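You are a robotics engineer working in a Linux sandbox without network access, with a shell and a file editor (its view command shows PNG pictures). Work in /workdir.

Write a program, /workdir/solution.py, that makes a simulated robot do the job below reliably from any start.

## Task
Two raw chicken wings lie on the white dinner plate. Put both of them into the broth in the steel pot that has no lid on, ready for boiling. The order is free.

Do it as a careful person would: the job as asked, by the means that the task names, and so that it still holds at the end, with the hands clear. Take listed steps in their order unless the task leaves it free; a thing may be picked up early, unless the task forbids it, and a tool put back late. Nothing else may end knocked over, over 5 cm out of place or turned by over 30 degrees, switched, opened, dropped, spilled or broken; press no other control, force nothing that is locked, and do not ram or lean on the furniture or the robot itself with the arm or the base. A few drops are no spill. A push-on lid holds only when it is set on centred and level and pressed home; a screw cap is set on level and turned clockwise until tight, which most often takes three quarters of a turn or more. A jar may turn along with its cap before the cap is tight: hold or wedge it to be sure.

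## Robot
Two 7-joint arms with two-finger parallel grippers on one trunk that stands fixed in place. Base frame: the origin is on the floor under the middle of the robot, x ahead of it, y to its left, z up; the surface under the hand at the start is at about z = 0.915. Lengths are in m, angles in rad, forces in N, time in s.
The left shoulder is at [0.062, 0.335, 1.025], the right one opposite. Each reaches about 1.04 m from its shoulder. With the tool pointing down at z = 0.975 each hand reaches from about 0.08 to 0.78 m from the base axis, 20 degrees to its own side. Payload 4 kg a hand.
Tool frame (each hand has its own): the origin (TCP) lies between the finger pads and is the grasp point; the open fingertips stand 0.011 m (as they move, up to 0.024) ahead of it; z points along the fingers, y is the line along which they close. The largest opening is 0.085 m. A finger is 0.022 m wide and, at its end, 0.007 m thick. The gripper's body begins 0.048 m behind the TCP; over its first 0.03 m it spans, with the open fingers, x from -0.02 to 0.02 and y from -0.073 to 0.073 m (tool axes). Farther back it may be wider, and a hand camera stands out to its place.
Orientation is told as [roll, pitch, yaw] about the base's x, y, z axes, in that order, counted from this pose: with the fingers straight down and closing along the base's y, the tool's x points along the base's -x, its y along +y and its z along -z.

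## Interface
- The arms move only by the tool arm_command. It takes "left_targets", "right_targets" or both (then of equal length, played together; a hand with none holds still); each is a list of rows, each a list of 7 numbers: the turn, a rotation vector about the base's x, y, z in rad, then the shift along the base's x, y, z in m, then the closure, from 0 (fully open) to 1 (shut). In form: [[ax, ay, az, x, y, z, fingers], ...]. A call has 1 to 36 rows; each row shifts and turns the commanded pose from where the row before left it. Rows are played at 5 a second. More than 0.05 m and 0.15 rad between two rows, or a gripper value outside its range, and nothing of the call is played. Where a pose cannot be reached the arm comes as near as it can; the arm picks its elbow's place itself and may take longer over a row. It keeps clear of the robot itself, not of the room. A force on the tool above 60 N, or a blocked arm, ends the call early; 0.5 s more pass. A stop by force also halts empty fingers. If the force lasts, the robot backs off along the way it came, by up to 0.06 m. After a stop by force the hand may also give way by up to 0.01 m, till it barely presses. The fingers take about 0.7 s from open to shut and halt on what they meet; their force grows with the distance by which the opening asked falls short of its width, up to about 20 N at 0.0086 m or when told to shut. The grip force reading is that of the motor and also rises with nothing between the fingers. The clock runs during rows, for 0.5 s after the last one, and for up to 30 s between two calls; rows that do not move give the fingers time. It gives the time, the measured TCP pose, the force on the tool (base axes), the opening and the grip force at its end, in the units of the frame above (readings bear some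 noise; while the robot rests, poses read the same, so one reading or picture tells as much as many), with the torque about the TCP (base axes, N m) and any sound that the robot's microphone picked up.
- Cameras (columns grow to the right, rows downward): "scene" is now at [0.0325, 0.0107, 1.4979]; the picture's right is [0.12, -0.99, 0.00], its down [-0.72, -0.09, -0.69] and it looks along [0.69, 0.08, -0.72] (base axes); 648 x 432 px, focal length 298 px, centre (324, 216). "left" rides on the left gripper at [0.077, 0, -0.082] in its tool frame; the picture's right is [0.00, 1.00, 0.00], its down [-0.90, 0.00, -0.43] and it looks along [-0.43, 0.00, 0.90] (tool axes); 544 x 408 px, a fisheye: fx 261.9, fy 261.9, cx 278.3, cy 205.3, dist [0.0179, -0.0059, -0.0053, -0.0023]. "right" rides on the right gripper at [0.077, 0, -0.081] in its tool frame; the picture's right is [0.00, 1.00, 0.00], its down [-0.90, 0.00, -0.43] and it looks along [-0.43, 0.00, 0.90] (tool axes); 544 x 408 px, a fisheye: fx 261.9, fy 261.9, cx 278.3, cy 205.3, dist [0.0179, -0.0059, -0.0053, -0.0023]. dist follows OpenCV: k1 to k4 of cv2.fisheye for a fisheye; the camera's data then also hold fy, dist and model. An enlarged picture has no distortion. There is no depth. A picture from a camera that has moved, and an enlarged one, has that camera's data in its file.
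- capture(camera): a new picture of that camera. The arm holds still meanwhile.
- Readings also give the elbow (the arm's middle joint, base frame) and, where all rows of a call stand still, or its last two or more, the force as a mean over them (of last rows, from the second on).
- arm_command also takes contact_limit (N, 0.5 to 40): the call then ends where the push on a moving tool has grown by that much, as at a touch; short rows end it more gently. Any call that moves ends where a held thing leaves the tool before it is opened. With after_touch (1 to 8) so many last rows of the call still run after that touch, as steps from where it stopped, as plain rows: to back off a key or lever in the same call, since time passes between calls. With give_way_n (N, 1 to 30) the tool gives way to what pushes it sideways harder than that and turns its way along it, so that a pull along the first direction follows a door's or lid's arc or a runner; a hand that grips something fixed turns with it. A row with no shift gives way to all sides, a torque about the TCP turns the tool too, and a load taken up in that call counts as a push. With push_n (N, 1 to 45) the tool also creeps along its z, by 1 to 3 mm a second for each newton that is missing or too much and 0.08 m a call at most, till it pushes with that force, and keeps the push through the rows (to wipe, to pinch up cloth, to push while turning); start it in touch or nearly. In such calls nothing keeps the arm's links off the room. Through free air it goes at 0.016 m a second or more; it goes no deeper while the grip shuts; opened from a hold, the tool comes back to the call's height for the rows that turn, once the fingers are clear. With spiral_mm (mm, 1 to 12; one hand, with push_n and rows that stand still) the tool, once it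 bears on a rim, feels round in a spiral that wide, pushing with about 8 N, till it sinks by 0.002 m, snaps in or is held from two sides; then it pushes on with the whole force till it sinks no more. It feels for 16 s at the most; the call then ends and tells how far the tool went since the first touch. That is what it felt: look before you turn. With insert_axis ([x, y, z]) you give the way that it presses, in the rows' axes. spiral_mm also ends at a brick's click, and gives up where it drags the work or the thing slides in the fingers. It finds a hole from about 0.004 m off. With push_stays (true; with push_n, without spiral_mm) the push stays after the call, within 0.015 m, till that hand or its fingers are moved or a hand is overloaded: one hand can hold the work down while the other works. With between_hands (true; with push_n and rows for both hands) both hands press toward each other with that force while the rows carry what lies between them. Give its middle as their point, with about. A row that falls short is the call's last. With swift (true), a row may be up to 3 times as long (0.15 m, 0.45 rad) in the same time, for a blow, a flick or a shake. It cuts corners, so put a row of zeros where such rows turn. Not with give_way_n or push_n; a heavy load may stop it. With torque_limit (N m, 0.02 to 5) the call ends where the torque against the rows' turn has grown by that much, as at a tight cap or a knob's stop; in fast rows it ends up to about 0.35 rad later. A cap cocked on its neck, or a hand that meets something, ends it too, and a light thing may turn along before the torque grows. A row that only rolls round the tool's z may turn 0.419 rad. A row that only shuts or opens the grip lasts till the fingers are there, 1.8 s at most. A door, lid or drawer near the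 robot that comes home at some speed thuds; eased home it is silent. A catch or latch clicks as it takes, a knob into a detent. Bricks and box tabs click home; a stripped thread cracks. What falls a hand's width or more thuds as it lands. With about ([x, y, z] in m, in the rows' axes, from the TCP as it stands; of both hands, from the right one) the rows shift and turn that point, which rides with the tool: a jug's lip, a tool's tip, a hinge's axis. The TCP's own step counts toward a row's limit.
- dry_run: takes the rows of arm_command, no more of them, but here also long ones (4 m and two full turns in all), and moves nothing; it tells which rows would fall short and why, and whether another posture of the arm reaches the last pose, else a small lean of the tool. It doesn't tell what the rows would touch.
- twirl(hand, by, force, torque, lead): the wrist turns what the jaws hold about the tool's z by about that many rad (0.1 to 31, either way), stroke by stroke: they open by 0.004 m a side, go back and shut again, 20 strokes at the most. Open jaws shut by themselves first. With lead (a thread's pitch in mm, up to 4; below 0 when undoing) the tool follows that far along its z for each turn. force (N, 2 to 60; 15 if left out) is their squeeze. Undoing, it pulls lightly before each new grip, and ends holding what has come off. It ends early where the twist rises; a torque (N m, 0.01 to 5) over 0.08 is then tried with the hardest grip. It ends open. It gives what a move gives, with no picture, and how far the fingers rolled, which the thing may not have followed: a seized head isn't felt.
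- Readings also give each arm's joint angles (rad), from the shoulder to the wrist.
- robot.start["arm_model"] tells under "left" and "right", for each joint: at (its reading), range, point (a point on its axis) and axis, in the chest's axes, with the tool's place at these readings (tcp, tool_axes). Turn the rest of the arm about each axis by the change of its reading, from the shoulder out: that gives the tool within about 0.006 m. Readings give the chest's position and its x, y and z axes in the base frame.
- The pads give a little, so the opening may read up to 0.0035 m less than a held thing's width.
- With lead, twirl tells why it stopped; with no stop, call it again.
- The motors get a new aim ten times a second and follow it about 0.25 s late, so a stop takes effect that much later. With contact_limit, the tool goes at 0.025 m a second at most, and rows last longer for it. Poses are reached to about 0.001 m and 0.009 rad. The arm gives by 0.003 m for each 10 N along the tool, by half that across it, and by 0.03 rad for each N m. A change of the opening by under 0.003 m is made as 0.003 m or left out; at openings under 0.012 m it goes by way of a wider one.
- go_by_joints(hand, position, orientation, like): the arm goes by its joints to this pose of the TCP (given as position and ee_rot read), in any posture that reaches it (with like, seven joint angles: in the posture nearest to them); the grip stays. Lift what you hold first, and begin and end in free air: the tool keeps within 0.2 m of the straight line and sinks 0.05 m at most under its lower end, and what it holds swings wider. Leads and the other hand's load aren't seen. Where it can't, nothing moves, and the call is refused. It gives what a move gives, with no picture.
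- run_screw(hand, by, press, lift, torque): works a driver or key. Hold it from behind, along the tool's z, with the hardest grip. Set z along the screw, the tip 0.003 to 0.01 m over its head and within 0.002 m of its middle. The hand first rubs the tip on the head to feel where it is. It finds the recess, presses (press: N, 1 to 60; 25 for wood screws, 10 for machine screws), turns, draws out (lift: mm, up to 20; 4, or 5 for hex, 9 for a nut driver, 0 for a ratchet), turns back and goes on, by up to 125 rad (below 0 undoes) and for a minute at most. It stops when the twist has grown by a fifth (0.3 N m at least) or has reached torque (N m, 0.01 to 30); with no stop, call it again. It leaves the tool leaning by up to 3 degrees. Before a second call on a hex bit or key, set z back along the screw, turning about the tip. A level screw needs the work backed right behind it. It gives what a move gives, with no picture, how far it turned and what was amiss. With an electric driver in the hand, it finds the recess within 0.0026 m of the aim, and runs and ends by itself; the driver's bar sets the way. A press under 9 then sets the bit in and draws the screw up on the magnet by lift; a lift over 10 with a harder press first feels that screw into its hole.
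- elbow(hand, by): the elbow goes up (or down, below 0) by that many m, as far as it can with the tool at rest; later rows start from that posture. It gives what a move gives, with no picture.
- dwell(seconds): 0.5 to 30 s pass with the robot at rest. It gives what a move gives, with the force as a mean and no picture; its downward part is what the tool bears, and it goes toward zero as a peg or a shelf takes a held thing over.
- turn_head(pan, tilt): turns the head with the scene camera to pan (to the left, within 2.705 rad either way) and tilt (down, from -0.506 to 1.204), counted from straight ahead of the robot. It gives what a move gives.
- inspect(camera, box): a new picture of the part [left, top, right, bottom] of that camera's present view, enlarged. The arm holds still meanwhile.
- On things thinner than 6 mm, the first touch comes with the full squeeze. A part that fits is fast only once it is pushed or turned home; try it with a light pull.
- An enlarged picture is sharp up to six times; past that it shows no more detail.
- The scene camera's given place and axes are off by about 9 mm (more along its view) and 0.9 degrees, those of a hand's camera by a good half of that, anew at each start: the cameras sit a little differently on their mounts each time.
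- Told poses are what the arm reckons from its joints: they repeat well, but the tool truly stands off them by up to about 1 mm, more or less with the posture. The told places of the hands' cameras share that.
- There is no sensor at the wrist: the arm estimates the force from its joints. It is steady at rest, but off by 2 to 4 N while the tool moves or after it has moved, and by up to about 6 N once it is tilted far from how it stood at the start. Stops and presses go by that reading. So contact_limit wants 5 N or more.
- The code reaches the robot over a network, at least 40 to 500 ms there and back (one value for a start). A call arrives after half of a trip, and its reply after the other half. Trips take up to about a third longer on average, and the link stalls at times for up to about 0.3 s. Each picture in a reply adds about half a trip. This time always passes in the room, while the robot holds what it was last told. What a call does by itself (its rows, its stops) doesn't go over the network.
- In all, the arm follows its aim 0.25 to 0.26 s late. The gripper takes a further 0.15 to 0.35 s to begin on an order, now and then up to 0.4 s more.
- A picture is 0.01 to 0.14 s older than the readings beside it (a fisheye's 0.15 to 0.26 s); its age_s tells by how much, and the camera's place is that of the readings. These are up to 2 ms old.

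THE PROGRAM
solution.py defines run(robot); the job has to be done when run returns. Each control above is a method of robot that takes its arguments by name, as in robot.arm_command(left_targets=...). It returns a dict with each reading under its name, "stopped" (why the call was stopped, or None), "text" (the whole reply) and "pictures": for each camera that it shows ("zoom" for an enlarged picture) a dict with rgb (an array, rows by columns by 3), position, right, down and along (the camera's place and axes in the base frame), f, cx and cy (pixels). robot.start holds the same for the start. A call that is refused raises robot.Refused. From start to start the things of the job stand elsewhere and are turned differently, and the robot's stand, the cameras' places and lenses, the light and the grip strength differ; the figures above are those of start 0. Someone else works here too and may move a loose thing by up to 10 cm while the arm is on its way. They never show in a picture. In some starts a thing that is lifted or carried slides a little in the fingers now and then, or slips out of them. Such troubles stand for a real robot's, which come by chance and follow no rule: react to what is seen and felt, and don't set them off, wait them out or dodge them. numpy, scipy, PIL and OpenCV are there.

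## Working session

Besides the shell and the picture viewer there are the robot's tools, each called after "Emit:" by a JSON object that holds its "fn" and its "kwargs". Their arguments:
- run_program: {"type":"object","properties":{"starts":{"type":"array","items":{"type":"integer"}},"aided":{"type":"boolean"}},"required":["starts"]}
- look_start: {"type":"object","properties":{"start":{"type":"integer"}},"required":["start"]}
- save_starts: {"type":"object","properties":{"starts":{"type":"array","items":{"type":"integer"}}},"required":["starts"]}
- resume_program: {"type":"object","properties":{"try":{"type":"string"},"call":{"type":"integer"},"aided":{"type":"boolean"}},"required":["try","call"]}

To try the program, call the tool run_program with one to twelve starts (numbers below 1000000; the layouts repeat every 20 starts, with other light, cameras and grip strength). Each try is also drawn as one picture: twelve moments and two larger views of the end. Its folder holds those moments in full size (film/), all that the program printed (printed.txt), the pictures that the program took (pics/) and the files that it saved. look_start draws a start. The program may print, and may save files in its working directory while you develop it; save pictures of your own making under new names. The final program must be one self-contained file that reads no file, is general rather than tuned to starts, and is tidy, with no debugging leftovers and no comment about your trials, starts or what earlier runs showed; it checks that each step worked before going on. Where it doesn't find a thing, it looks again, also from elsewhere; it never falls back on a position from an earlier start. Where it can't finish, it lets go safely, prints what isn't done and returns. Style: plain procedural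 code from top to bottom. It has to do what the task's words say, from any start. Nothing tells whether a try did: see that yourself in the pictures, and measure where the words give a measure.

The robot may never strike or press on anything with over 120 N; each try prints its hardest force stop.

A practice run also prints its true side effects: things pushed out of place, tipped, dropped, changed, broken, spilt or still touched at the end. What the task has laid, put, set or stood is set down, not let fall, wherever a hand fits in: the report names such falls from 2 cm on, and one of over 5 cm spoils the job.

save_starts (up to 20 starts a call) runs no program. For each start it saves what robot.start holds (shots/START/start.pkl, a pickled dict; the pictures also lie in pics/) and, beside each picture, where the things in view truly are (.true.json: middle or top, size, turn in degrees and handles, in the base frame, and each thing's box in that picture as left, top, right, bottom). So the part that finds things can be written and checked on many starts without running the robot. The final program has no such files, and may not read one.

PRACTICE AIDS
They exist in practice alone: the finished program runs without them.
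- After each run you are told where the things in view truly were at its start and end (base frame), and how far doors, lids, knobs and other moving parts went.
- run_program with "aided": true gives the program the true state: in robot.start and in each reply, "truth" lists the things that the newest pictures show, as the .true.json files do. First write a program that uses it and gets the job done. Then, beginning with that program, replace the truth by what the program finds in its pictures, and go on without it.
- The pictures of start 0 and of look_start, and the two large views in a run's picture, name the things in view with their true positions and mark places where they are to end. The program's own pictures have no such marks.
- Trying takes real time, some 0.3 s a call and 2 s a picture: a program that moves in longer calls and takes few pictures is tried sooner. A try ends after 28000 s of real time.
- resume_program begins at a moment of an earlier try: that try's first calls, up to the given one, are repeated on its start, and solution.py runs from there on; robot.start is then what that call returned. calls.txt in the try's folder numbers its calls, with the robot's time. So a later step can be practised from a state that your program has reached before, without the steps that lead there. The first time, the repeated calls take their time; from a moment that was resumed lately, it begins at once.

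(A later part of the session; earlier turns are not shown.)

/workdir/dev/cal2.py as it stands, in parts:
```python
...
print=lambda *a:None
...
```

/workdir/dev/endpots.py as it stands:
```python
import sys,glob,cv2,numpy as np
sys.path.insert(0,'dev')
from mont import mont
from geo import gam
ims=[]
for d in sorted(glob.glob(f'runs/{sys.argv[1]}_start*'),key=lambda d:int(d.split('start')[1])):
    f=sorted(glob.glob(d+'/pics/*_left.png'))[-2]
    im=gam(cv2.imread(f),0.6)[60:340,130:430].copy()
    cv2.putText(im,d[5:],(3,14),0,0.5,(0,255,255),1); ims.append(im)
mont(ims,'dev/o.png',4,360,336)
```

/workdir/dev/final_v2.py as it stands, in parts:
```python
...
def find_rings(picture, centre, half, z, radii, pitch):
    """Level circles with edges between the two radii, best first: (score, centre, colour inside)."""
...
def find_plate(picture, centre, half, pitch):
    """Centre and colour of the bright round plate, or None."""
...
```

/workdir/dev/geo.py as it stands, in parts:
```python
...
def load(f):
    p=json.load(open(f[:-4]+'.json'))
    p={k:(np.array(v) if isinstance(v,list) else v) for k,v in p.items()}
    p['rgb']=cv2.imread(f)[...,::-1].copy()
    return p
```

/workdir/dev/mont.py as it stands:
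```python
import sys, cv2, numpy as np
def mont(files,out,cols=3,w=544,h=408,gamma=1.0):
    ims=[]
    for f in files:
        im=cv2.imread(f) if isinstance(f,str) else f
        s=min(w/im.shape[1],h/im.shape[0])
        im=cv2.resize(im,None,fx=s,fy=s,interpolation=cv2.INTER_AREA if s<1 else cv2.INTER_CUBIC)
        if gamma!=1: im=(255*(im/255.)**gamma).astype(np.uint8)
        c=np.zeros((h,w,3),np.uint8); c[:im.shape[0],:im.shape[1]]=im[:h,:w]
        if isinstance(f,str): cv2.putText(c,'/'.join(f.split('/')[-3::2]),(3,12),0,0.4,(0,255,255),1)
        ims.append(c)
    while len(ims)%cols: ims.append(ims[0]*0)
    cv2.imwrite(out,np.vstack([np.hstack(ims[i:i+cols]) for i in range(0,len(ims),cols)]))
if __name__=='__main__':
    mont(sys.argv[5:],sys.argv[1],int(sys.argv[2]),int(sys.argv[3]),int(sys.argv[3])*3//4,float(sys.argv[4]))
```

View /workdir/runs/041_start303/pics/004_scene.png

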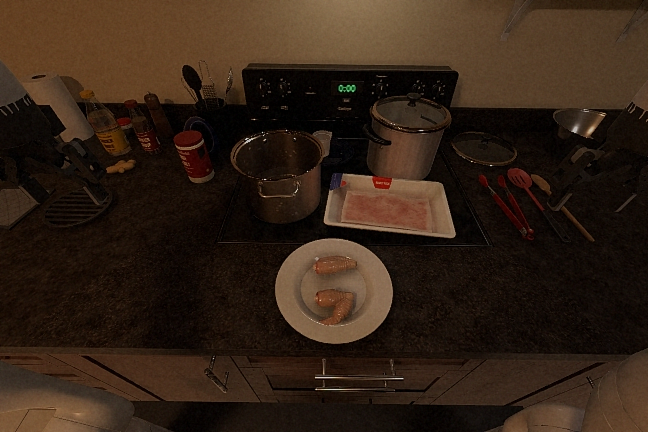

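```bash
cd /workdir; cat > dev/rings.py <<'EOF'
import sys,glob,json,numpy as np,cv2,io,contextlib,pickle
sys.path.insert(0,'dev')
import final_v2 as M
from geo import load
np.set_printoptions(suppress=True,linewidth=200)
seen=set()
for f in sorted(glob.glob('runs/*/pics/004_scene.png')):
    s=f.split('/')[1].split('start')[1]
    if s in seen: continue
    seen.add(s)
    p=load(f)
    pl=M.find_plate(p,(0.55,0.0),0.65,0.003)
    if pl is None: print(f,'no plate'); continue
    r=M.find_rings(p,(0.55,0),0.65,M.POT_RIM_Z,(M.POT_INNER_R,M.POT_OUTER_R+0.001),0.003)
    print(f[5:-19].ljust(16),'white',int(pl[1].mean()),' | '.join(f'{sc:.2f} ({xy[0]:.3f},{xy[1]:.3f}) {c.mean()/pl[1].mean():.2f}' for sc,xy,c in r[:4]))
EOF
python3 dev/rings.py; cat shots/0/pics/000_scene.true.json 2>/dev/null | head -c 5000 || ls -R shots/0
```

```text
008_start21      white 145 0.65 (0.652,0.045) 0.20 | 0.63 (0.913,-0.378) 0.52 | 0.44 (0.265,-0.108) 0.91 | 0.30 (0.643,0.117) 0.16
010_start27      white 152 0.61 (0.685,0.015) 0.20 | 0.60 (0.955,-0.417) 0.53 | 0.40 (0.292,-0.123) 0.95 | 0.27 (0.772,0.363) 0.15
010_start29      white 120 0.67 (0.928,-0.264) 0.63 | 0.64 (0.667,0.150) 0.25 | 0.38 (0.250,-0.024) 0.88 | 0.31 (0.463,-0.105) 1.01
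010_start30      white 164 0.64 (0.658,0.033) 0.19 | 0.61 (0.892,-0.363) 0.53 | 0.42 (0.283,-0.114) 0.87 | 0.28 (0.706,-0.525) 0.17
010_start34      white 136 0.70 (0.646,0.084) 0.21 | 0.59 (0.886,-0.321) 0.46 | 0.41 (0.268,-0.078) 0.84 | 0.26 (0.637,-0.453) 0.17
010_start36      white 120 0.56 (0.922,-0.327) 0.56 | 0.54 (0.673,0.093) 0.20 | 0.36 (0.253,-0.072) 0.98 | 0.26 (0.727,-0.447) 0.20
010_start37      white 163 0.66 (0.655,0.096) 0.22 | 0.65 (0.880,-0.294) 0.50 | 0.41 (0.277,-0.072) 0.81 | 0.31 (0.256,-0.015) 0.87
010_start38      white 128 0.55 (0.949,-0.351) 0.57 | 0.53 (0.697,0.081) 0.18 | 0.37 (0.295,-0.069) 0.98 | 0.30 (0.478,-0.159) 0.97
020_start103     white 120 0.60 (0.919,-0.279) 0.65 | 0.57 (0.679,0.138) 0.22 | 0.41 (0.256,-0.039) 0.90 | 0.32 (0.469,-0.120) 1.04
020_start106     white 133 0.58 (0.943,-0.294) 0.59 | 0.53 (0.688,0.141) 0.23 | 0.37 (0.256,-0.033) 0.94 | 0.31 (0.466,-0.114) 0.98
020_start108     white 122 0.67 (0.658,0.087) 0.19 | 0.63 (0.916,-0.333) 0.52 | 0.39 (0.274,-0.072) 0.92 | 0.26 (1.048,-0.129) 0.07
021_start5001    white 147 0.61 (0.682,0.036) 0.21 | 0.55 (0.946,-0.399) 0.48 | 0.39 (0.286,-0.111) 0.96 | 0.30 (0.673,0.111) 0.16
023_start200     white 151 0.59 (0.673,0.129) 0.22 | 0.57 (0.910,-0.276) 0.49 | 0.40 (0.256,-0.039) 0.95 | 0.32 (0.727,-0.411) 0.17
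023_start202     white 163 0.55 (0.940,-0.333) 0.56 | 0.52 (0.679,0.087) 0.22 | 0.40 (0.292,-0.072) 0.98 | 0.32 (0.475,-0.153) 0.95
023_start203     white 158 0.67 (0.670,0.132) 0.23 | 0.64 (0.925,-0.273) 0.56 | 0.39 (0.259,-0.036) 0.85 | 0.28 (0.712,-0.387) 0.19
023_start205     white 134 0.69 (0.661,0.093) 0.21 | 0.59 (0.919,-0.324) 0.50 | 0.39 (0.277,-0.072) 0.95 | 0.26 (0.748,0.435) 0.13
023_start209     white 114 0.58 (0.685,0.135) 0.19 | 0.57 (0.934,-0.291) 0.46 | 0.38 (0.283,-0.039) 0.98 | 0.27 (0.466,-0.117) 0.87
041_start301     white 135 0.64 (0.676,0.036) 0.19 | 0.54 (0.898,-0.387) 0.58 | 0.39 (0.283,-0.111) 0.94 | 0.25 (0.649,-0.495) 0.21
041_start302     white 128 0.60 (0.673,0.081) 0.21 | 0.57 (0.922,-0.336) 0.59 | 0.37 (0.256,-0.081) 0.97 | 0.30 (0.733,-0.465) 0.22
041_start303     white 99 0.56 (0.964,-0.300) 0.44 | 0.51 (0.709,0.138) 0.16 | 0.36 (0.301,-0.036) 0.96 | 0.28 (0.481,-0.117) 0.87
041_start309     white 149 0.66 (0.943,-0.258) 0.49 | 0.63 (0.679,0.156) 0.21 | 0.37 (0.289,-0.027) 0.96 | 0.26 (0.670,-0.402) 0.17
{"time_s": 0.0, "things": [{"name": "chicken wing", "centre": [0.414, -0.02, 0.938], "corners": [[0.425, -0.078, 0.934], [0.431, 0.017, 0.933], [0.387, 0.021, 0.938], [0.416, -0.079, 0.932]], "top_z": 0.96, "box": [335, 268, 386, 289]}, {"name": "stock pot", "centre": [0.68, 0.133, 1.003], "size": [0.255, 0.32, 0.175], "yaw": -90.0, "tilt": 0, "foot_top_z": [0.915, 1.09], "handles": [[0.83, 0.15, 1.057], [0.53, 0.116, 1.057]], "box": [255, 121, 359, 227]}, {"name": "chicken wing", "centre": [0.317, -0.022, 0.936], "corners": [[0.342, -0.053, 0.933], [0.32, 0.023, 0.944], [0.271, -0.014, 0.936], [0.333, -0.066, 0.933]], "top_z": 0.956, "box": [334, 306, 380, 349]}, {"name": "foam meat tray", "centre": [0.623, -0.181, 0.938], "size": [0.35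, 0.232, 0.045], "yaw": -97.0, "tilt": 0, "foot_top_z": [0.915, 0.96], "box": [351, 175, 505, 261]}, {"name": "soaked meat pad", "centre": [0.622, -0.183, 0.922], "corners": [[0.708, -0.068, 0.925], [0.566, -0.041, 0.921], [0.529, -0.297, 0.921], [0.669, -0.32, 0.928]], "top_z": 0.928, "own_corners": [[0.566, -0.041, 0.921], [0.529, -0.297, 0.921], [0.669, -0.32, 0.928], [0.708, -0.068, 0.925]], "lies_open": 1.0, "box": [370, 196, 477, 252]}, {"name": "dinner plate", "centre": [0.36, -0.02, 0.927], "size": [0.27, 0.266, 0.025], "yaw": -90.0, "tilt": 0, "foot_top_z": [0.915, 0.94], "box": [291, 248, 426, 372]}, {"name": "tongs", "centre": [0.656, -0.545, 0.93], "size": [0.269, 0.045, 0.03], "yaw": 0.0, "tilt": 0, "foot_top_z": [0.915, 0.945], "handles": [[0.624, -0.56, 0.93]], "box": [536, 189, 602, 272]}, {"name": "top pantry drawers pan drawer", "centre": [0.447, -0.08, 0.782], "handles": [[0.202, -0.08, 0.8]], "moves": "slides", "axis": [-1.0, 0.0, 0.0], "now": 0.0, "shut_open": [0.0, 0.475], "box": [238, 370, 529, 423]}]}
```

```bash
cd /workdir; python3 dev/mont.py dev/o.png 2 640 0.6 runs/041_start303/pics/013_right.png runs/041_start303/pics/008_right.png runs/041_start303/pics/034_right.png runs/041_start303/pics/036_right.png; head -30 runs/041_start303/calls.txt | cut -c1-200
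```

```text
1 1.4 s arm_command
2 3.0 s arm_command
3 4.2 s turn_head
4 4.4 s capture
5 13.6 s go_by_joints
6 16.3 s arm_command
7 16.5 s capture
8 18.3 s arm_command
9 18.5 s capture
10 24.7 s arm_command
11 24.9 s capture
12 26.8 s arm_command
13 27.0 s capture
14 31.1 s arm_command
15 31.3 s capture
16 33.2 s arm_command
17 33.4 s capture
18 39.2 s arm_command
19 40.3 s arm_command
20 40.5 s capture
21 44.3 s arm_command
22 45.6 s arm_command
23 46.7 s arm_command
24 48.6 s arm_command
25 50.3 s arm_command
26 55.8 s arm_command
27 56.0 s capture
28 57.1 s arm_command
29 57.3 s capture
30 58.3 s arm_command
```

View /workdir/dev/o.png

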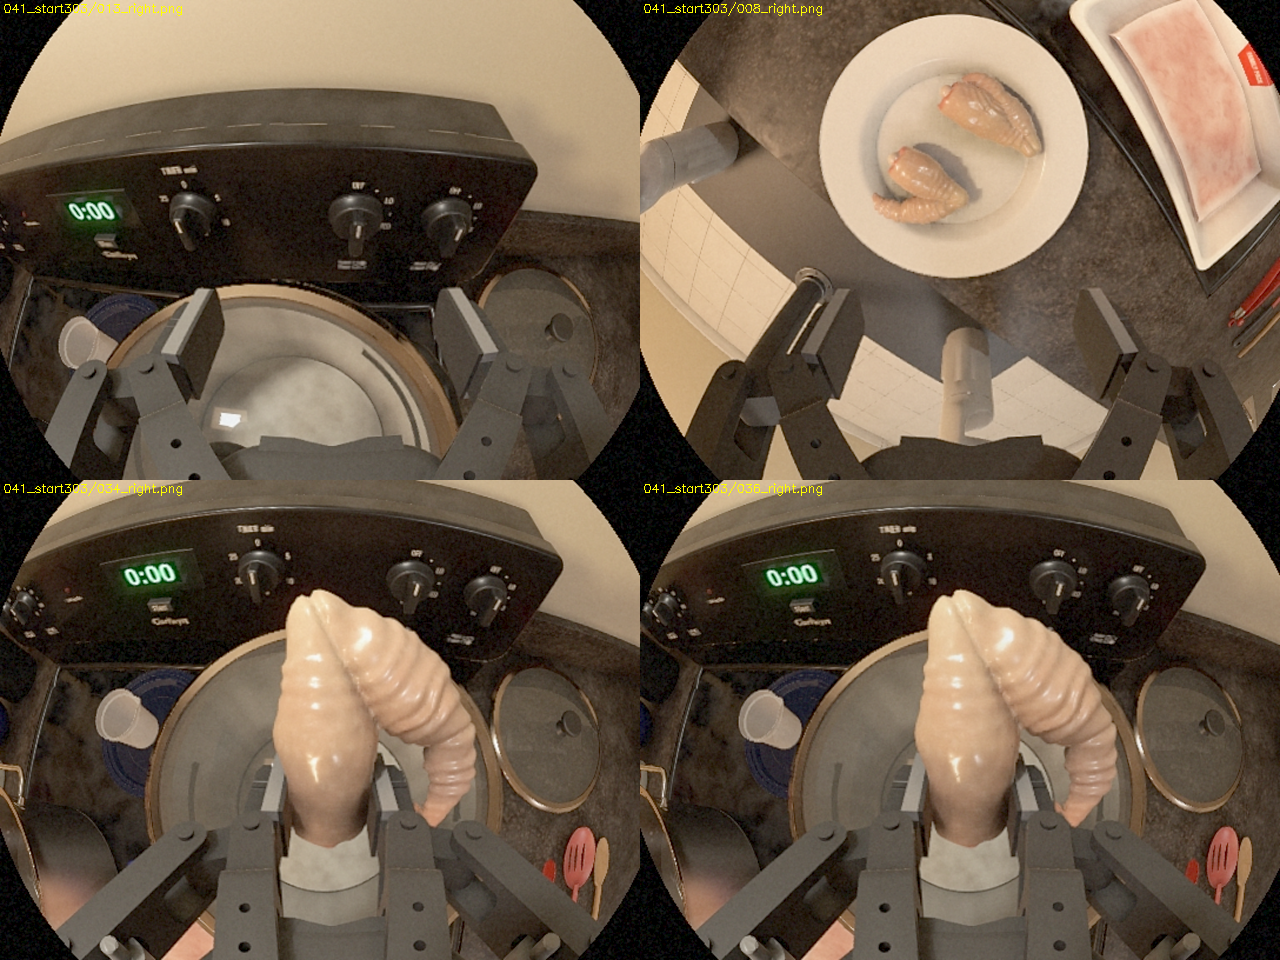

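Emit:
{"fn": "save_starts", "kwargs": {"starts": [1000,1001,1002,1003,1004,1005,1006,1007,1008,1009,1010,1011,1012,1013,1014,1015,1016,1017,1018,1019]}}

```text
shots/1000: start.pkl, pics/000_scene.true.json, pics/000_right.true.json, pics/000_left.true.json
shots/1001: start.pkl, pics/000_scene.true.json, pics/000_right.true.json, pics/000_left.true.json
shots/1002: start.pkl, pics/000_scene.true.json, pics/000_right.true.json, pics/000_left.true.json
shots/1003: start.pkl, pics/000_scene.true.json, pics/000_right.true.json, pics/000_left.true.json
shots/1004: start.pkl, pics/000_scene.true.json, pics/000_right.true.json, pics/000_left.true.json
shots/1005: start.pkl, pics/000_scene.true.json, pics/000_right.true.json, pics/000_left.true.json
shots/1006: start.pkl, pics/000_scene.true.json, pics/000_right.true.json, pics/000_left.true.json
shots/1007: start.pkl, pics/000_scene.true.json, pics/000_right.true.json, pics/000_left.true.json
shots/1008: start.pkl, pics/000_scene.true.json, pics/000_right.true.json, pics/000_left.true.json
shots/1009: start.pkl, pics/000_scene.true.json, pics/000_right.true.json, pics/000_left.true.json
shots/1010: start.pkl, pics/000_scene.true.json, pics/000_right.true.json, pics/000_left.true.json
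shots/1011: start.pkl, pics/000_scene.true.json, pics/000_right.true.json, pics/000_left.true.json
shots/1012: start.pkl, pics/000_scene.true.json, pics/000_right.true.json, pics/000_left.true.json
shots/1013: start.pkl, pics/000_scene.true.json, pics/000_right.true.json, pics/000_left.true.json
shots/1014: start.pkl, pics/000_scene.true.json, pics/000_right.true.json, pics/000_left.true.json
shots/1015: start.pkl, pics/000_scene.true.json, pics/000_right.true.json, pics/000_left.true.json
shots/1016: start.pkl, pics/000_scene.true.json, pics/000_right.true.json, pics/000_left.true.json
shots/1017: start.pkl, pics/000_scene.true.json, pics/000_right.true.json, pics/000_left.true.json
shots/1018: start.pkl, pics/000_scene.true.json, pics/000_right.true.json, pics/000_left.true.json
shots/1019: start.pkl, pics/000_scene.true.json, pics/000_right.true.json, pics/000_left.true.json
```

Emit:
{"fn": "save_starts", "kwargs": {"starts": [1020,1021,1022,1023,1024,1025,1026,1027,1028,1029,1030,1031,1032,1033,1034,1035,1036,1037,1038,1039]}}

```text
shots/1020: start.pkl, pics/000_scene.true.json, pics/000_right.true.json, pics/000_left.true.json
shots/1021: start.pkl, pics/000_scene.true.json, pics/000_right.true.json, pics/000_left.true.json
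shots/1022: start.pkl, pics/000_scene.true.json, pics/000_right.true.json, pics/000_left.true.json
shots/1023: start.pkl, pics/000_scene.true.json, pics/000_right.true.json, pics/000_left.true.json
shots/1024: start.pkl, pics/000_scene.true.json, pics/000_right.true.json, pics/000_left.true.json
shots/1025: start.pkl, pics/000_scene.true.json, pics/000_right.true.json, pics/000_left.true.json
shots/1026: start.pkl, pics/000_scene.true.json, pics/000_right.true.json, pics/000_left.true.json
shots/1027: start.pkl, pics/000_scene.true.json, pics/000_right.true.json, pics/000_left.true.json
shots/1028: start.pkl, pics/000_scene.true.json, pics/000_right.true.json, pics/000_left.true.json
shots/1029: start.pkl, pics/000_scene.true.json, pics/000_right.true.json, pics/000_left.true.json
shots/1030: start.pkl, pics/000_scene.true.json, pics/000_right.true.json, pics/000_left.true.json
shots/1031: start.pkl, pics/000_scene.true.json, pics/000_right.true.json, pics/000_left.true.json
shots/1032: start.pkl, pics/000_scene.true.json, pics/000_right.true.json, pics/000_left.true.json
shots/1033: start.pkl, pics/000_scene.true.json, pics/000_right.true.json, pics/000_left.true.json
shots/1034: start.pkl, pics/000_scene.true.json, pics/000_right.true.json, pics/000_left.true.json
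shots/1035: start.pkl, pics/000_scene.true.json, pics/000_right.true.json, pics/000_left.true.json
shots/1036: start.pkl, pics/000_scene.true.json, pics/000_right.true.json, pics/000_left.true.json
shots/1037: start.pkl, pics/000_scene.true.json, pics/000_right.true.json, pics/000_left.true.json
shots/1038: start.pkl, pics/000_scene.true.json, pics/000_right.true.json, pics/000_left.true.json
shots/1039: start.pkl, pics/000_scene.true.json, pics/000_right.true.json, pics/000_left.true.json
```

Emit:
{"fn": "save_starts", "kwargs": {"starts": [1040,1041,1042,1043,1044,1045,1046,1047,1048,1049,1050,1051,1052,1053,1054,1055,1056,1057,1058,1059]}}

```text
shots/1040: start.pkl, pics/000_scene.true.json, pics/000_right.true.json, pics/000_left.true.json
shots/1041: start.pkl, pics/000_scene.true.json, pics/000_right.true.json, pics/000_left.true.json
shots/1042: start.pkl, pics/000_scene.true.json, pics/000_right.true.json, pics/000_left.true.json
shots/1043: start.pkl, pics/000_scene.true.json, pics/000_right.true.json, pics/000_left.true.json
shots/1044: start.pkl, pics/000_scene.true.json, pics/000_right.true.json, pics/000_left.true.json
shots/1045: start.pkl, pics/000_scene.true.json, pics/000_right.true.json, pics/000_left.true.json
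shots/1046: start.pkl, pics/000_scene.true.json, pics/000_right.true.json, pics/000_left.true.json
shots/1047: start.pkl, pics/000_scene.true.json, pics/000_right.true.json, pics/000_left.true.json
shots/1048: start.pkl, pics/000_scene.true.json, pics/000_right.true.json, pics/000_left.true.json
shots/1049: start.pkl, pics/000_scene.true.json, pics/000_right.true.json, pics/000_left.true.json
shots/1050: start.pkl, pics/000_scene.true.json, pics/000_right.true.json, pics/000_left.true.json
shots/1051: start.pkl, pics/000_scene.true.json, pics/000_right.true.json, pics/000_left.true.json
shots/1052: start.pkl, pics/000_scene.true.json, pics/000_right.true.json, pics/000_left.true.json
shots/1053: start.pkl, pics/000_scene.true.json, pics/000_right.true.json, pics/000_left.true.json
shots/1054: start.pkl, pics/000_scene.true.json, pics/000_right.true.json, pics/000_left.true.json
shots/1055: start.pkl, pics/000_scene.true.json, pics/000_right.true.json, pics/000_left.true.json
shots/1056: start.pkl, pics/000_scene.true.json, pics/000_right.true.json, pics/000_left.true.json
shots/1057: start.pkl, pics/000_scene.true.json, pics/000_right.true.json, pics/000_left.true.json
shots/1058: start.pkl, pics/000_scene.true.json, pics/000_right.true.json, pics/000_left.true.json
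shots/1059: start.pkl, pics/000_scene.true.json, pics/000_right.true.json, pics/000_left.true.json
```

```bash
cd /workdir; ls runs/*/pics/*_scene.png | grep -v 000_scene | sed 's/.*pics.//' | sort | uniq -c; ls runs/041_start300/pics | head; python3 dev/endpots.py 041
```

```text
     49 004_scene.png
     89 005_scene.png
      6 008_scene.png
      1 014_scene.png
      1 229_scene.png
000_left.json
000_left.png
000_right.json
000_right.png
000_scene.json
000_scene.png
005_scene.json
005_scene.png
009_left.json
009_left.pngTraceback (most recent call last):
  File "/workdir/dev/endpots.py", line 7, in <module>
    f=sorted(glob.glob(d+'/pics/*_left.png'))[-2]
      ~~~~~~~~~~~~~~~~~~~~~~~~~~~~~~~~~~~~~~~^^^^
IndexError: list index out of range
```

```bash
cd /workdir; cat > dev/rings.py <<'EOF'
import sys,glob,json,numpy as np,cv2,io,contextlib,pickle
sys.path.insert(0,'dev')
import final_v2 as M
from geo import load
np.set_printoptions(suppress=True,linewidth=200)
seen=set(); out=[]
fs=sorted(glob.glob('runs/*/pics/00[45]_scene.png'))+sorted(glob.glob('shots/*/pics/000_scene.png'))
for f in fs:
    s=f.split('/')[1].split('start')[-1]+f[:4]
    if s in seen: continue
    seen.add(s)
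    p=load(f)
    pl=M.find_plate(p,(0.55,0.0),0.65,0.003)
    if pl is None: print(f,'no plate'); continue
    r=M.find_rings(p,(0.55,0),0.65,M.POT_RIM_Z,(M.POT_INNER_R,M.POT_OUTER_R+0.001),0.003)
    r=[(sc,xy,c.mean()/pl[1].mean()) for sc,xy,c in r]
    op=[x for x in r if 0.6<x[1][0]<0.75 and -0.02<x[1][1]<0.2][:1]
    li=[x for x in r if 0.84<x[1][0]<1.0 and -0.45<x[1][1]<-0.22][:1]
    ot=[x for x in r if not any(x is y for y in op+li) and x[2]<0.45][:1]
    out.append((f,pl[1].mean(),op,li,ot))
    fm=lambda l:f'{l[0][0]:.2f} ({l[0][1][0]:.2f},{l[0][1][1]:+.2f}) {l[0][2]:.2f}' if l else '-'.ljust(23)
    print('/'.join(f.split('/')[:2]).ljust(20),'white',int(pl[1].mean()),'| open',fm(op),'| lid',fm(li),'| other',fm(ot))
pickle.dump(out,open('dev/rings.pkl','wb'))
for k,n in ((2,'open'),(3,'lid'),(4,'other')):
  for w in ('runs','shot'):
    a=np.array([(o[k][0][0],o[k][0][2]) for o in out if o[k] and o[0][:4]==w]); print(n,w,len(a),a.min(0).round(2),a.max(0).round(2),'merit',(a[:,0]-a[:,1]).min().round(2),(a[:,0]-a[:,1]).max().round(2))
EOF
python3 dev/rings.py > dev/rings.txt; tail -6 dev/rings.txt; grep shots dev/rings.txt | head -90 | cut -c7-
```

```text
open runs 62 [0.46 0.16] [0.7  0.25] merit 0.26 0.5
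open shot 80 [0.38 0.18] [0.69 0.24] merit 0.18 0.49
lid runs 62 [0.5  0.42] [0.67 0.65] merit -0.06 0.22
lid shot 77 [0.2  0.15] [0.67 0.6 ] merit -0.19 0.18
other runs 62 [0.24 0.05] [0.32 0.29] merit -0.02 0.23
other shot 80 [0.23 0.07] [0.34 0.45] merit -0.2 0.22
0              white 155 | open 0.63 (0.65,+0.13) 0.23 | lid 0.61 (0.87,-0.28) 0.51 | other 0.29 (0.63,-0.41) 0.18
1              white 158 | open 0.43 (0.63,+0.01) 0.20 | lid 0.21 (0.85,-0.37) 0.16 | other 0.27 (0.46,-0.46) 0.14
10             white 155 | open 0.62 (0.67,+0.04) 0.19 | lid 0.39 (0.90,-0.36) 0.39 | other 0.26 (0.28,+0.28) 0.21
1000           white 162 | open 0.46 (0.68,+0.15) 0.19 | lid 0.62 (0.96,-0.27) 0.50 | other 0.28 (0.64,-0.08) 0.32
1001           white 147 | open 0.59 (0.70,+0.05) 0.23 | lid 0.25 (0.95,-0.37) 0.20 | other 0.25 (0.76,-0.08) 0.07
1002           white 131 | open 0.60 (0.69,+0.10) 0.21 | lid 0.44 (0.95,-0.31) 0.41 | other 0.30 (0.65,-0.14) 0.30
1003           white 144 | open 0.54 (0.67,+0.14) 0.23 | lid 0.35 (0.93,-0.26) 0.43 | other 0.28 (0.62,-0.08) 0.36
1004           white 135 | open 0.50 (0.71,+0.04) 0.21 | lid 0.20 (0.94,-0.38) 0.15 | other 0.24 (0.81,+0.40) 0.14
1005           white 142 | open 0.64 (0.67,+0.10) 0.20 | lid 0.33 (0.90,-0.30) 0.19 | other 0.25 (0.77,+0.44) 0.14
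1006           white 136 | open 0.49 (0.69,+0.15) 0.23 | lid 0.57 (0.94,-0.28) 0.49 | other 0.30 (0.73,-0.41) 0.16
1007           white 146 | open 0.61 (0.65,+0.04) 0.23 | lid 0.46 (0.90,-0.35) 0.49 | other 0.28 (0.72,+0.38) 0.15
1008           white 157 | open 0.54 (0.71,+0.10) 0.22 | lid 0.57 (0.97,-0.35) 0.52 | other 0.32 (0.69,-0.46) 0.19
1009           white 161 | open 0.45 (0.68,+0.13) 0.19 | lid 0.66 (0.95,-0.29) 0.49 | other 0.31 (0.68,-0.43) 0.17
1010           white 127 | open 0.47 (0.69,+0.03) 0.21 | lid 0.47 (0.99,-0.39) 0.47 | other 0.28 (0.66,-0.19) 0.30
1011           white 142 | open 0.53 (0.69,+0.08) 0.24 | lid 0.50 (0.94,-0.34) 0.53 | other 0.30 (0.65,-0.15) 0.33
1012           white 117 | open 0.66 (0.66,+0.14) 0.18 | lid 0.62 (0.92,-0.27) 0.54 | other 0.29 (0.66,-0.41) 0.20
1013           white 146 | open 0.57 (0.69,+0.06) 0.23 | lid 0.41 (0.94,-0.36) 0.42 | other 0.27 (0.68,+0.13) 0.19
1014           white 117 | open 0.66 (0.67,+0.08) 0.23 | lid 0.26 (0.92,-0.31) 0.23 | other 0.27 (0.76,+0.43) 0.18
1015           white 178 | open 0.68 (0.67,+0.03) 0.21 | lid 0.50 (0.93,-0.40) 0.51 | other 0.28 (0.75,+0.36) 0.15
1016           white 171 | open 0.46 (0.68,+0.07) 0.23 | lid 0.30 (0.94,-0.34) 0.34 | other 0.26 (0.64,-0.14) 0.30
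1017           white 107 | open 0.53 (0.68,+0.08) 0.21 | lid 0.43 (0.99,-0.33) 0.59 | other 0.26 (0.78,+0.43) 0.16
1018           white 126 | open 0.64 (0.66,+0.08) 0.19 | lid 0.34 (0.90,-0.32) 0.18 | other 0.28 (0.74,+0.41) 0.13
1019           white 131 | open 0.57 (0.67,+0.10) 0.23 | lid 0.23 (0.93,-0.31) 0.22 | other 0.23 (0.49,-0.43) 0.18
1020           white 150 | open 0.63 (0.67,+0.13) 0.18 | lid 0.31 (0.92,-0.28) 0.45 | other 0.26 (0.63,-0.11) 0.32
1021           white 163 | open 0.62 (0.66,+0.04) 0.23 | lid 0.40 (0.91,-0.37) 0.38 | other 0.26 (0.75,+0.39) 0.15
1022           white 159 | open 0.54 (0.70,+0.09) 0.21 | lid 0.24 (0.99,-0.32) 0.37 | other 0.30 (0.68,-0.14) 0.20
1023           white 151 | open 0.38 (0.69,+0.13) 0.20 | lid 0.58 (0.94,-0.30) 0.50 | other 0.25 (0.72,-0.46) 0.23
1024           white 146 | open 0.66 (0.67,+0.04) 0.18 | lid 0.45 (0.92,-0.37) 0.48 | other 0.25 (0.63,-0.21) 0.45
1025           white 184 | open 0.46 (0.63,+0.08) 0.23 | lid 0.28 (0.87,-0.30) 0.19 | other 0.30 (1.07,-0.49) 0.15
1026           white 152 | open 0.48 (0.67,+0.15) 0.20 | lid 0.59 (0.94,-0.27) 0.43 | other 0.30 (0.75,-0.45) 0.13
1027           white 143 | open 0.67 (0.66,+0.03) 0.21 | lid 0.53 (0.93,-0.40) 0.52 | other 0.26 (0.74,+0.36) 0.14
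1028           white 132 | open 0.52 (0.68,+0.07) 0.22 | lid 0.36 (0.96,-0.34) 0.47 | other 0.27 (0.66,-0.16) 0.24
1029           white 143 | open 0.40 (0.69,+0.13) 0.19 | lid 0.58 (0.96,-0.31) 0.47 | other 0.29 (0.72,-0.40) 0.17
1030           white 128 | open 0.61 (0.69,+0.04) 0.22 | lid 0.35 (0.94,-0.38) 0.41 | other 0.28 (0.78,+0.38) 0.17
1031           white 126 | open 0.60 (0.68,+0.07) 0.20 | lid 0.59 (0.94,-0.37) 0.60 | other 0.28 (0.63,-0.47) 0.21
1032           white 170 | open 0.46 (0.64,+0.13) 0.19 | lid 0.32 (0.90,-0.28) 0.28 | other 0.26 (0.61,-0.10) 0.24
1033           white 144 | open 0.56 (0.68,+0.04) 0.22 | lid 0.59 (0.93,-0.37) 0.54 | other 0.26 (0.64,-0.19) 0.38
1034           white 155 | open 0.46 (0.69,+0.07) 0.21 | lid 0.58 (0.96,-0.36) 0.50 | other 0.34 (1.08,+0.51) 0.12
1035           white 135 | open 0.60 (0.70,+0.04) 0.22 | lid 0.30 (0.95,-0.38) 0.34 | other 0.26 (0.78,+0.38) 0.16
1036           white 154 | open 0.55 (0.69,+0.10) 0.21 | lid 0.38 (0.95,-0.32) 0.44 | other 0.26 (0.48,+0.09) 0.13
1037           white 127 | open 0.49 (0.68,+0.08) 0.22 | lid -                       | other 0.25 (0.68,-0.29) 0.22
1038           white 111 | open 0.54 (0.68,+0.08) 0.22 | lid -                       | other 0.23 (1.09,+0.23) 0.15
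1039           white 142 | open 0.65 (0.66,+0.06) 0.23 | lid 0.39 (0.93,-0.36) 0.47 | other 0.31 (0.73,+0.39) 0.17
1040           white 150 | open 0.47 (0.68,+0.14) 0.21 | lid 0.62 (0.93,-0.28) 0.50 | other 0.29 (0.73,+0.00) 0.09
1041           white 150 | open 0.68 (0.66,+0.03) 0.20 | lid 0.32 (0.90,-0.38) 0.39 | other 0.27 (0.75,+0.38) 0.14
1042           white 118 | open 0.66 (0.67,+0.08) 0.22 | lid 0.42 (0.93,-0.32) 0.54 | other 0.27 (0.75,+0.42) 0.18
1043           white 159 | open 0.52 (0.69,+0.13) 0.23 | lid 0.58 (0.96,-0.29) 0.46 | other 0.27 (0.75,-0.46) 0.17
1044           white 130 | open 0.60 (0.69,+0.04) 0.22 | lid 0.32 (0.95,-0.38) 0.22 | other 0.25 (0.72,-0.12) 0.15
1045           white 126 | open 0.55 (0.69,+0.08) 0.19 | lid 0.56 (0.93,-0.34) 0.49 | other 0.28 (0.67,-0.49) 0.18
1046           white 149 | open 0.43 (0.69,+0.14) 0.20 | lid 0.56 (0.93,-0.28) 0.48 | other 0.27 (0.68,-0.43) 0.17
1047           white 138 | open 0.63 (0.66,+0.06) 0.22 | lid 0.21 (0.90,-0.34) 0.20 | other 0.23 (0.74,+0.39) 0.16
1048           white 142 | open 0.62 (0.66,+0.09) 0.20 | lid 0.27 (0.90,-0.30) 0.18 | other 0.26 (0.75,+0.42) 0.15
1049           white 148 | open 0.53 (0.71,+0.15) 0.24 | lid 0.59 (0.94,-0.28) 0.52 | other 0.31 (0.74,-0.42) 0.17
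1050           white 141 | open 0.67 (0.66,+0.05) 0.22 | lid 0.49 (0.90,-0.34) 0.48 | other 0.27 (0.66,+0.13) 0.18
1051           white 119 | open 0.50 (0.69,+0.10) 0.20 | lid 0.44 (0.93,-0.32) 0.46 | other 0.27 (0.79,+0.45) 0.13
1052           white 148 | open 0.45 (0.63,+0.12) 0.19 | lid 0.66 (0.86,-0.28) 0.50 | other 0.28 (0.70,-0.01) 0.07
1053           white 134 | open 0.54 (0.70,+0.02) 0.21 | lid 0.42 (0.98,-0.40) 0.51 | other 0.24 (0.66,-0.20) 0.40
1054           white 133 | open 0.57 (0.69,+0.10) 0.22 | lid 0.39 (0.95,-0.31) 0.35 | other 0.25 (0.78,+0.46) 0.16
1055           white 124 | open 0.66 (0.66,+0.03) 0.21 | lid 0.33 (0.87,-0.37) 0.37 | other 0.27 (0.66,+0.11) 0.17
1056           white 111 | open 0.60 (0.69,+0.08) 0.21 | lid 0.31 (0.95,-0.32) 0.50 | other 0.27 (0.65,-0.14) 0.36
1057           white 129 | open 0.66 (0.65,+0.06) 0.21 | lid 0.58 (0.89,-0.34) 0.59 | other 0.33 (0.65,-0.48) 0.19
1058           white 164 | open 0.66 (0.67,+0.09) 0.23 | lid 0.33 (0.92,-0.32) 0.42 | other 0.30 (0.63,-0.14) 0.32
1059           white 184 | open 0.49 (0.70,+0.10) 0.24 | lid -                       | other 0.24 (0.69,-0.27) 0.31
11             white 157 | open 0.61 (0.68,+0.07) 0.20 | lid 0.57 (0.96,-0.35) 0.50 | other 0.30 (0.75,+0.40) 0.15
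12             white 156 | open 0.64 (0.67,+0.14) 0.19 | lid 0.60 (0.95,-0.28) 0.49 | other 0.29 (0.71,-0.39) 0.16
13             white 159 | open 0.61 (0.68,+0.07) 0.23 | lid 0.51 (0.93,-0.33) 0.41 | other 0.26 (0.68,+0.14) 0.19
14             white 136 | open 0.61 (0.68,+0.08) 0.24 | lid 0.22 (0.93,-0.33) 0.23 | other 0.25 (0.48,+0.07) 0.21
15             white 214 | open 0.66 (0.67,+0.02) 0.23 | lid 0.43 (0.92,-0.38) 0.44 | other 0.28 (0.76,+0.37) 0.15
16             white 128 | open 0.61 (0.66,+0.08) 0.22 | lid 0.30 (0.91,-0.31) 0.27 | other 0.30 (0.73,+0.40) 0.17
17             white 100 | open 0.58 (0.68,+0.10) 0.22 | lid 0.40 (0.94,-0.31) 0.52 | other 0.33 (0.65,-0.14) 0.31
18             white 140 | open 0.63 (0.65,+0.07) 0.19 | lid 0.60 (0.91,-0.35) 0.46 | other 0.26 (0.66,-0.47) 0.17
19             white 192 | open 0.52 (0.69,+0.07) 0.24 | lid 0.25 (0.93,-0.32) 0.20 | other 0.25 (0.67,-0.29) 0.20
2              white 148 | open 0.69 (0.66,+0.08) 0.23 | lid 0.55 (0.90,-0.31) 0.52 | other 0.28 (0.74,+0.43) 0.18
3              white 125 | open 0.44 (0.69,+0.13) 0.21 | lid 0.51 (0.99,-0.29) 0.53 | other 0.30 (0.79,-0.44) 0.22
4              white 152 | open 0.51 (0.70,+0.05) 0.19 | lid 0.33 (0.95,-0.36) 0.33 | other 0.24 (0.65,-0.18) 0.16
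5              white 138 | open 0.64 (0.68,+0.07) 0.22 | lid 0.56 (0.96,-0.35) 0.60 | other 0.29 (0.75,+0.41) 0.19
6              white 131 | open 0.48 (0.70,+0.16) 0.24 | lid 0.58 (0.93,-0.26) 0.54 | other 0.30 (0.78,-0.45) 0.11
7              white 170 | open 0.54 (0.69,+0.04) 0.24 | lid 0.26 (0.98,-0.37) 0.23 | other 0.27 (0.69,+0.11) 0.21
8              white 172 | open 0.66 (0.66,+0.09) 0.22 | lid 0.30 (0.90,-0.31) 0.18 | other 0.30 (1.04,-0.48) 0.15
9              white 136 | open 0.53 (0.66,+0.12) 0.22 | lid 0.67 (0.92,-0.29) 0.48 | other 0.31 (0.67,-0.43) 0.16
```

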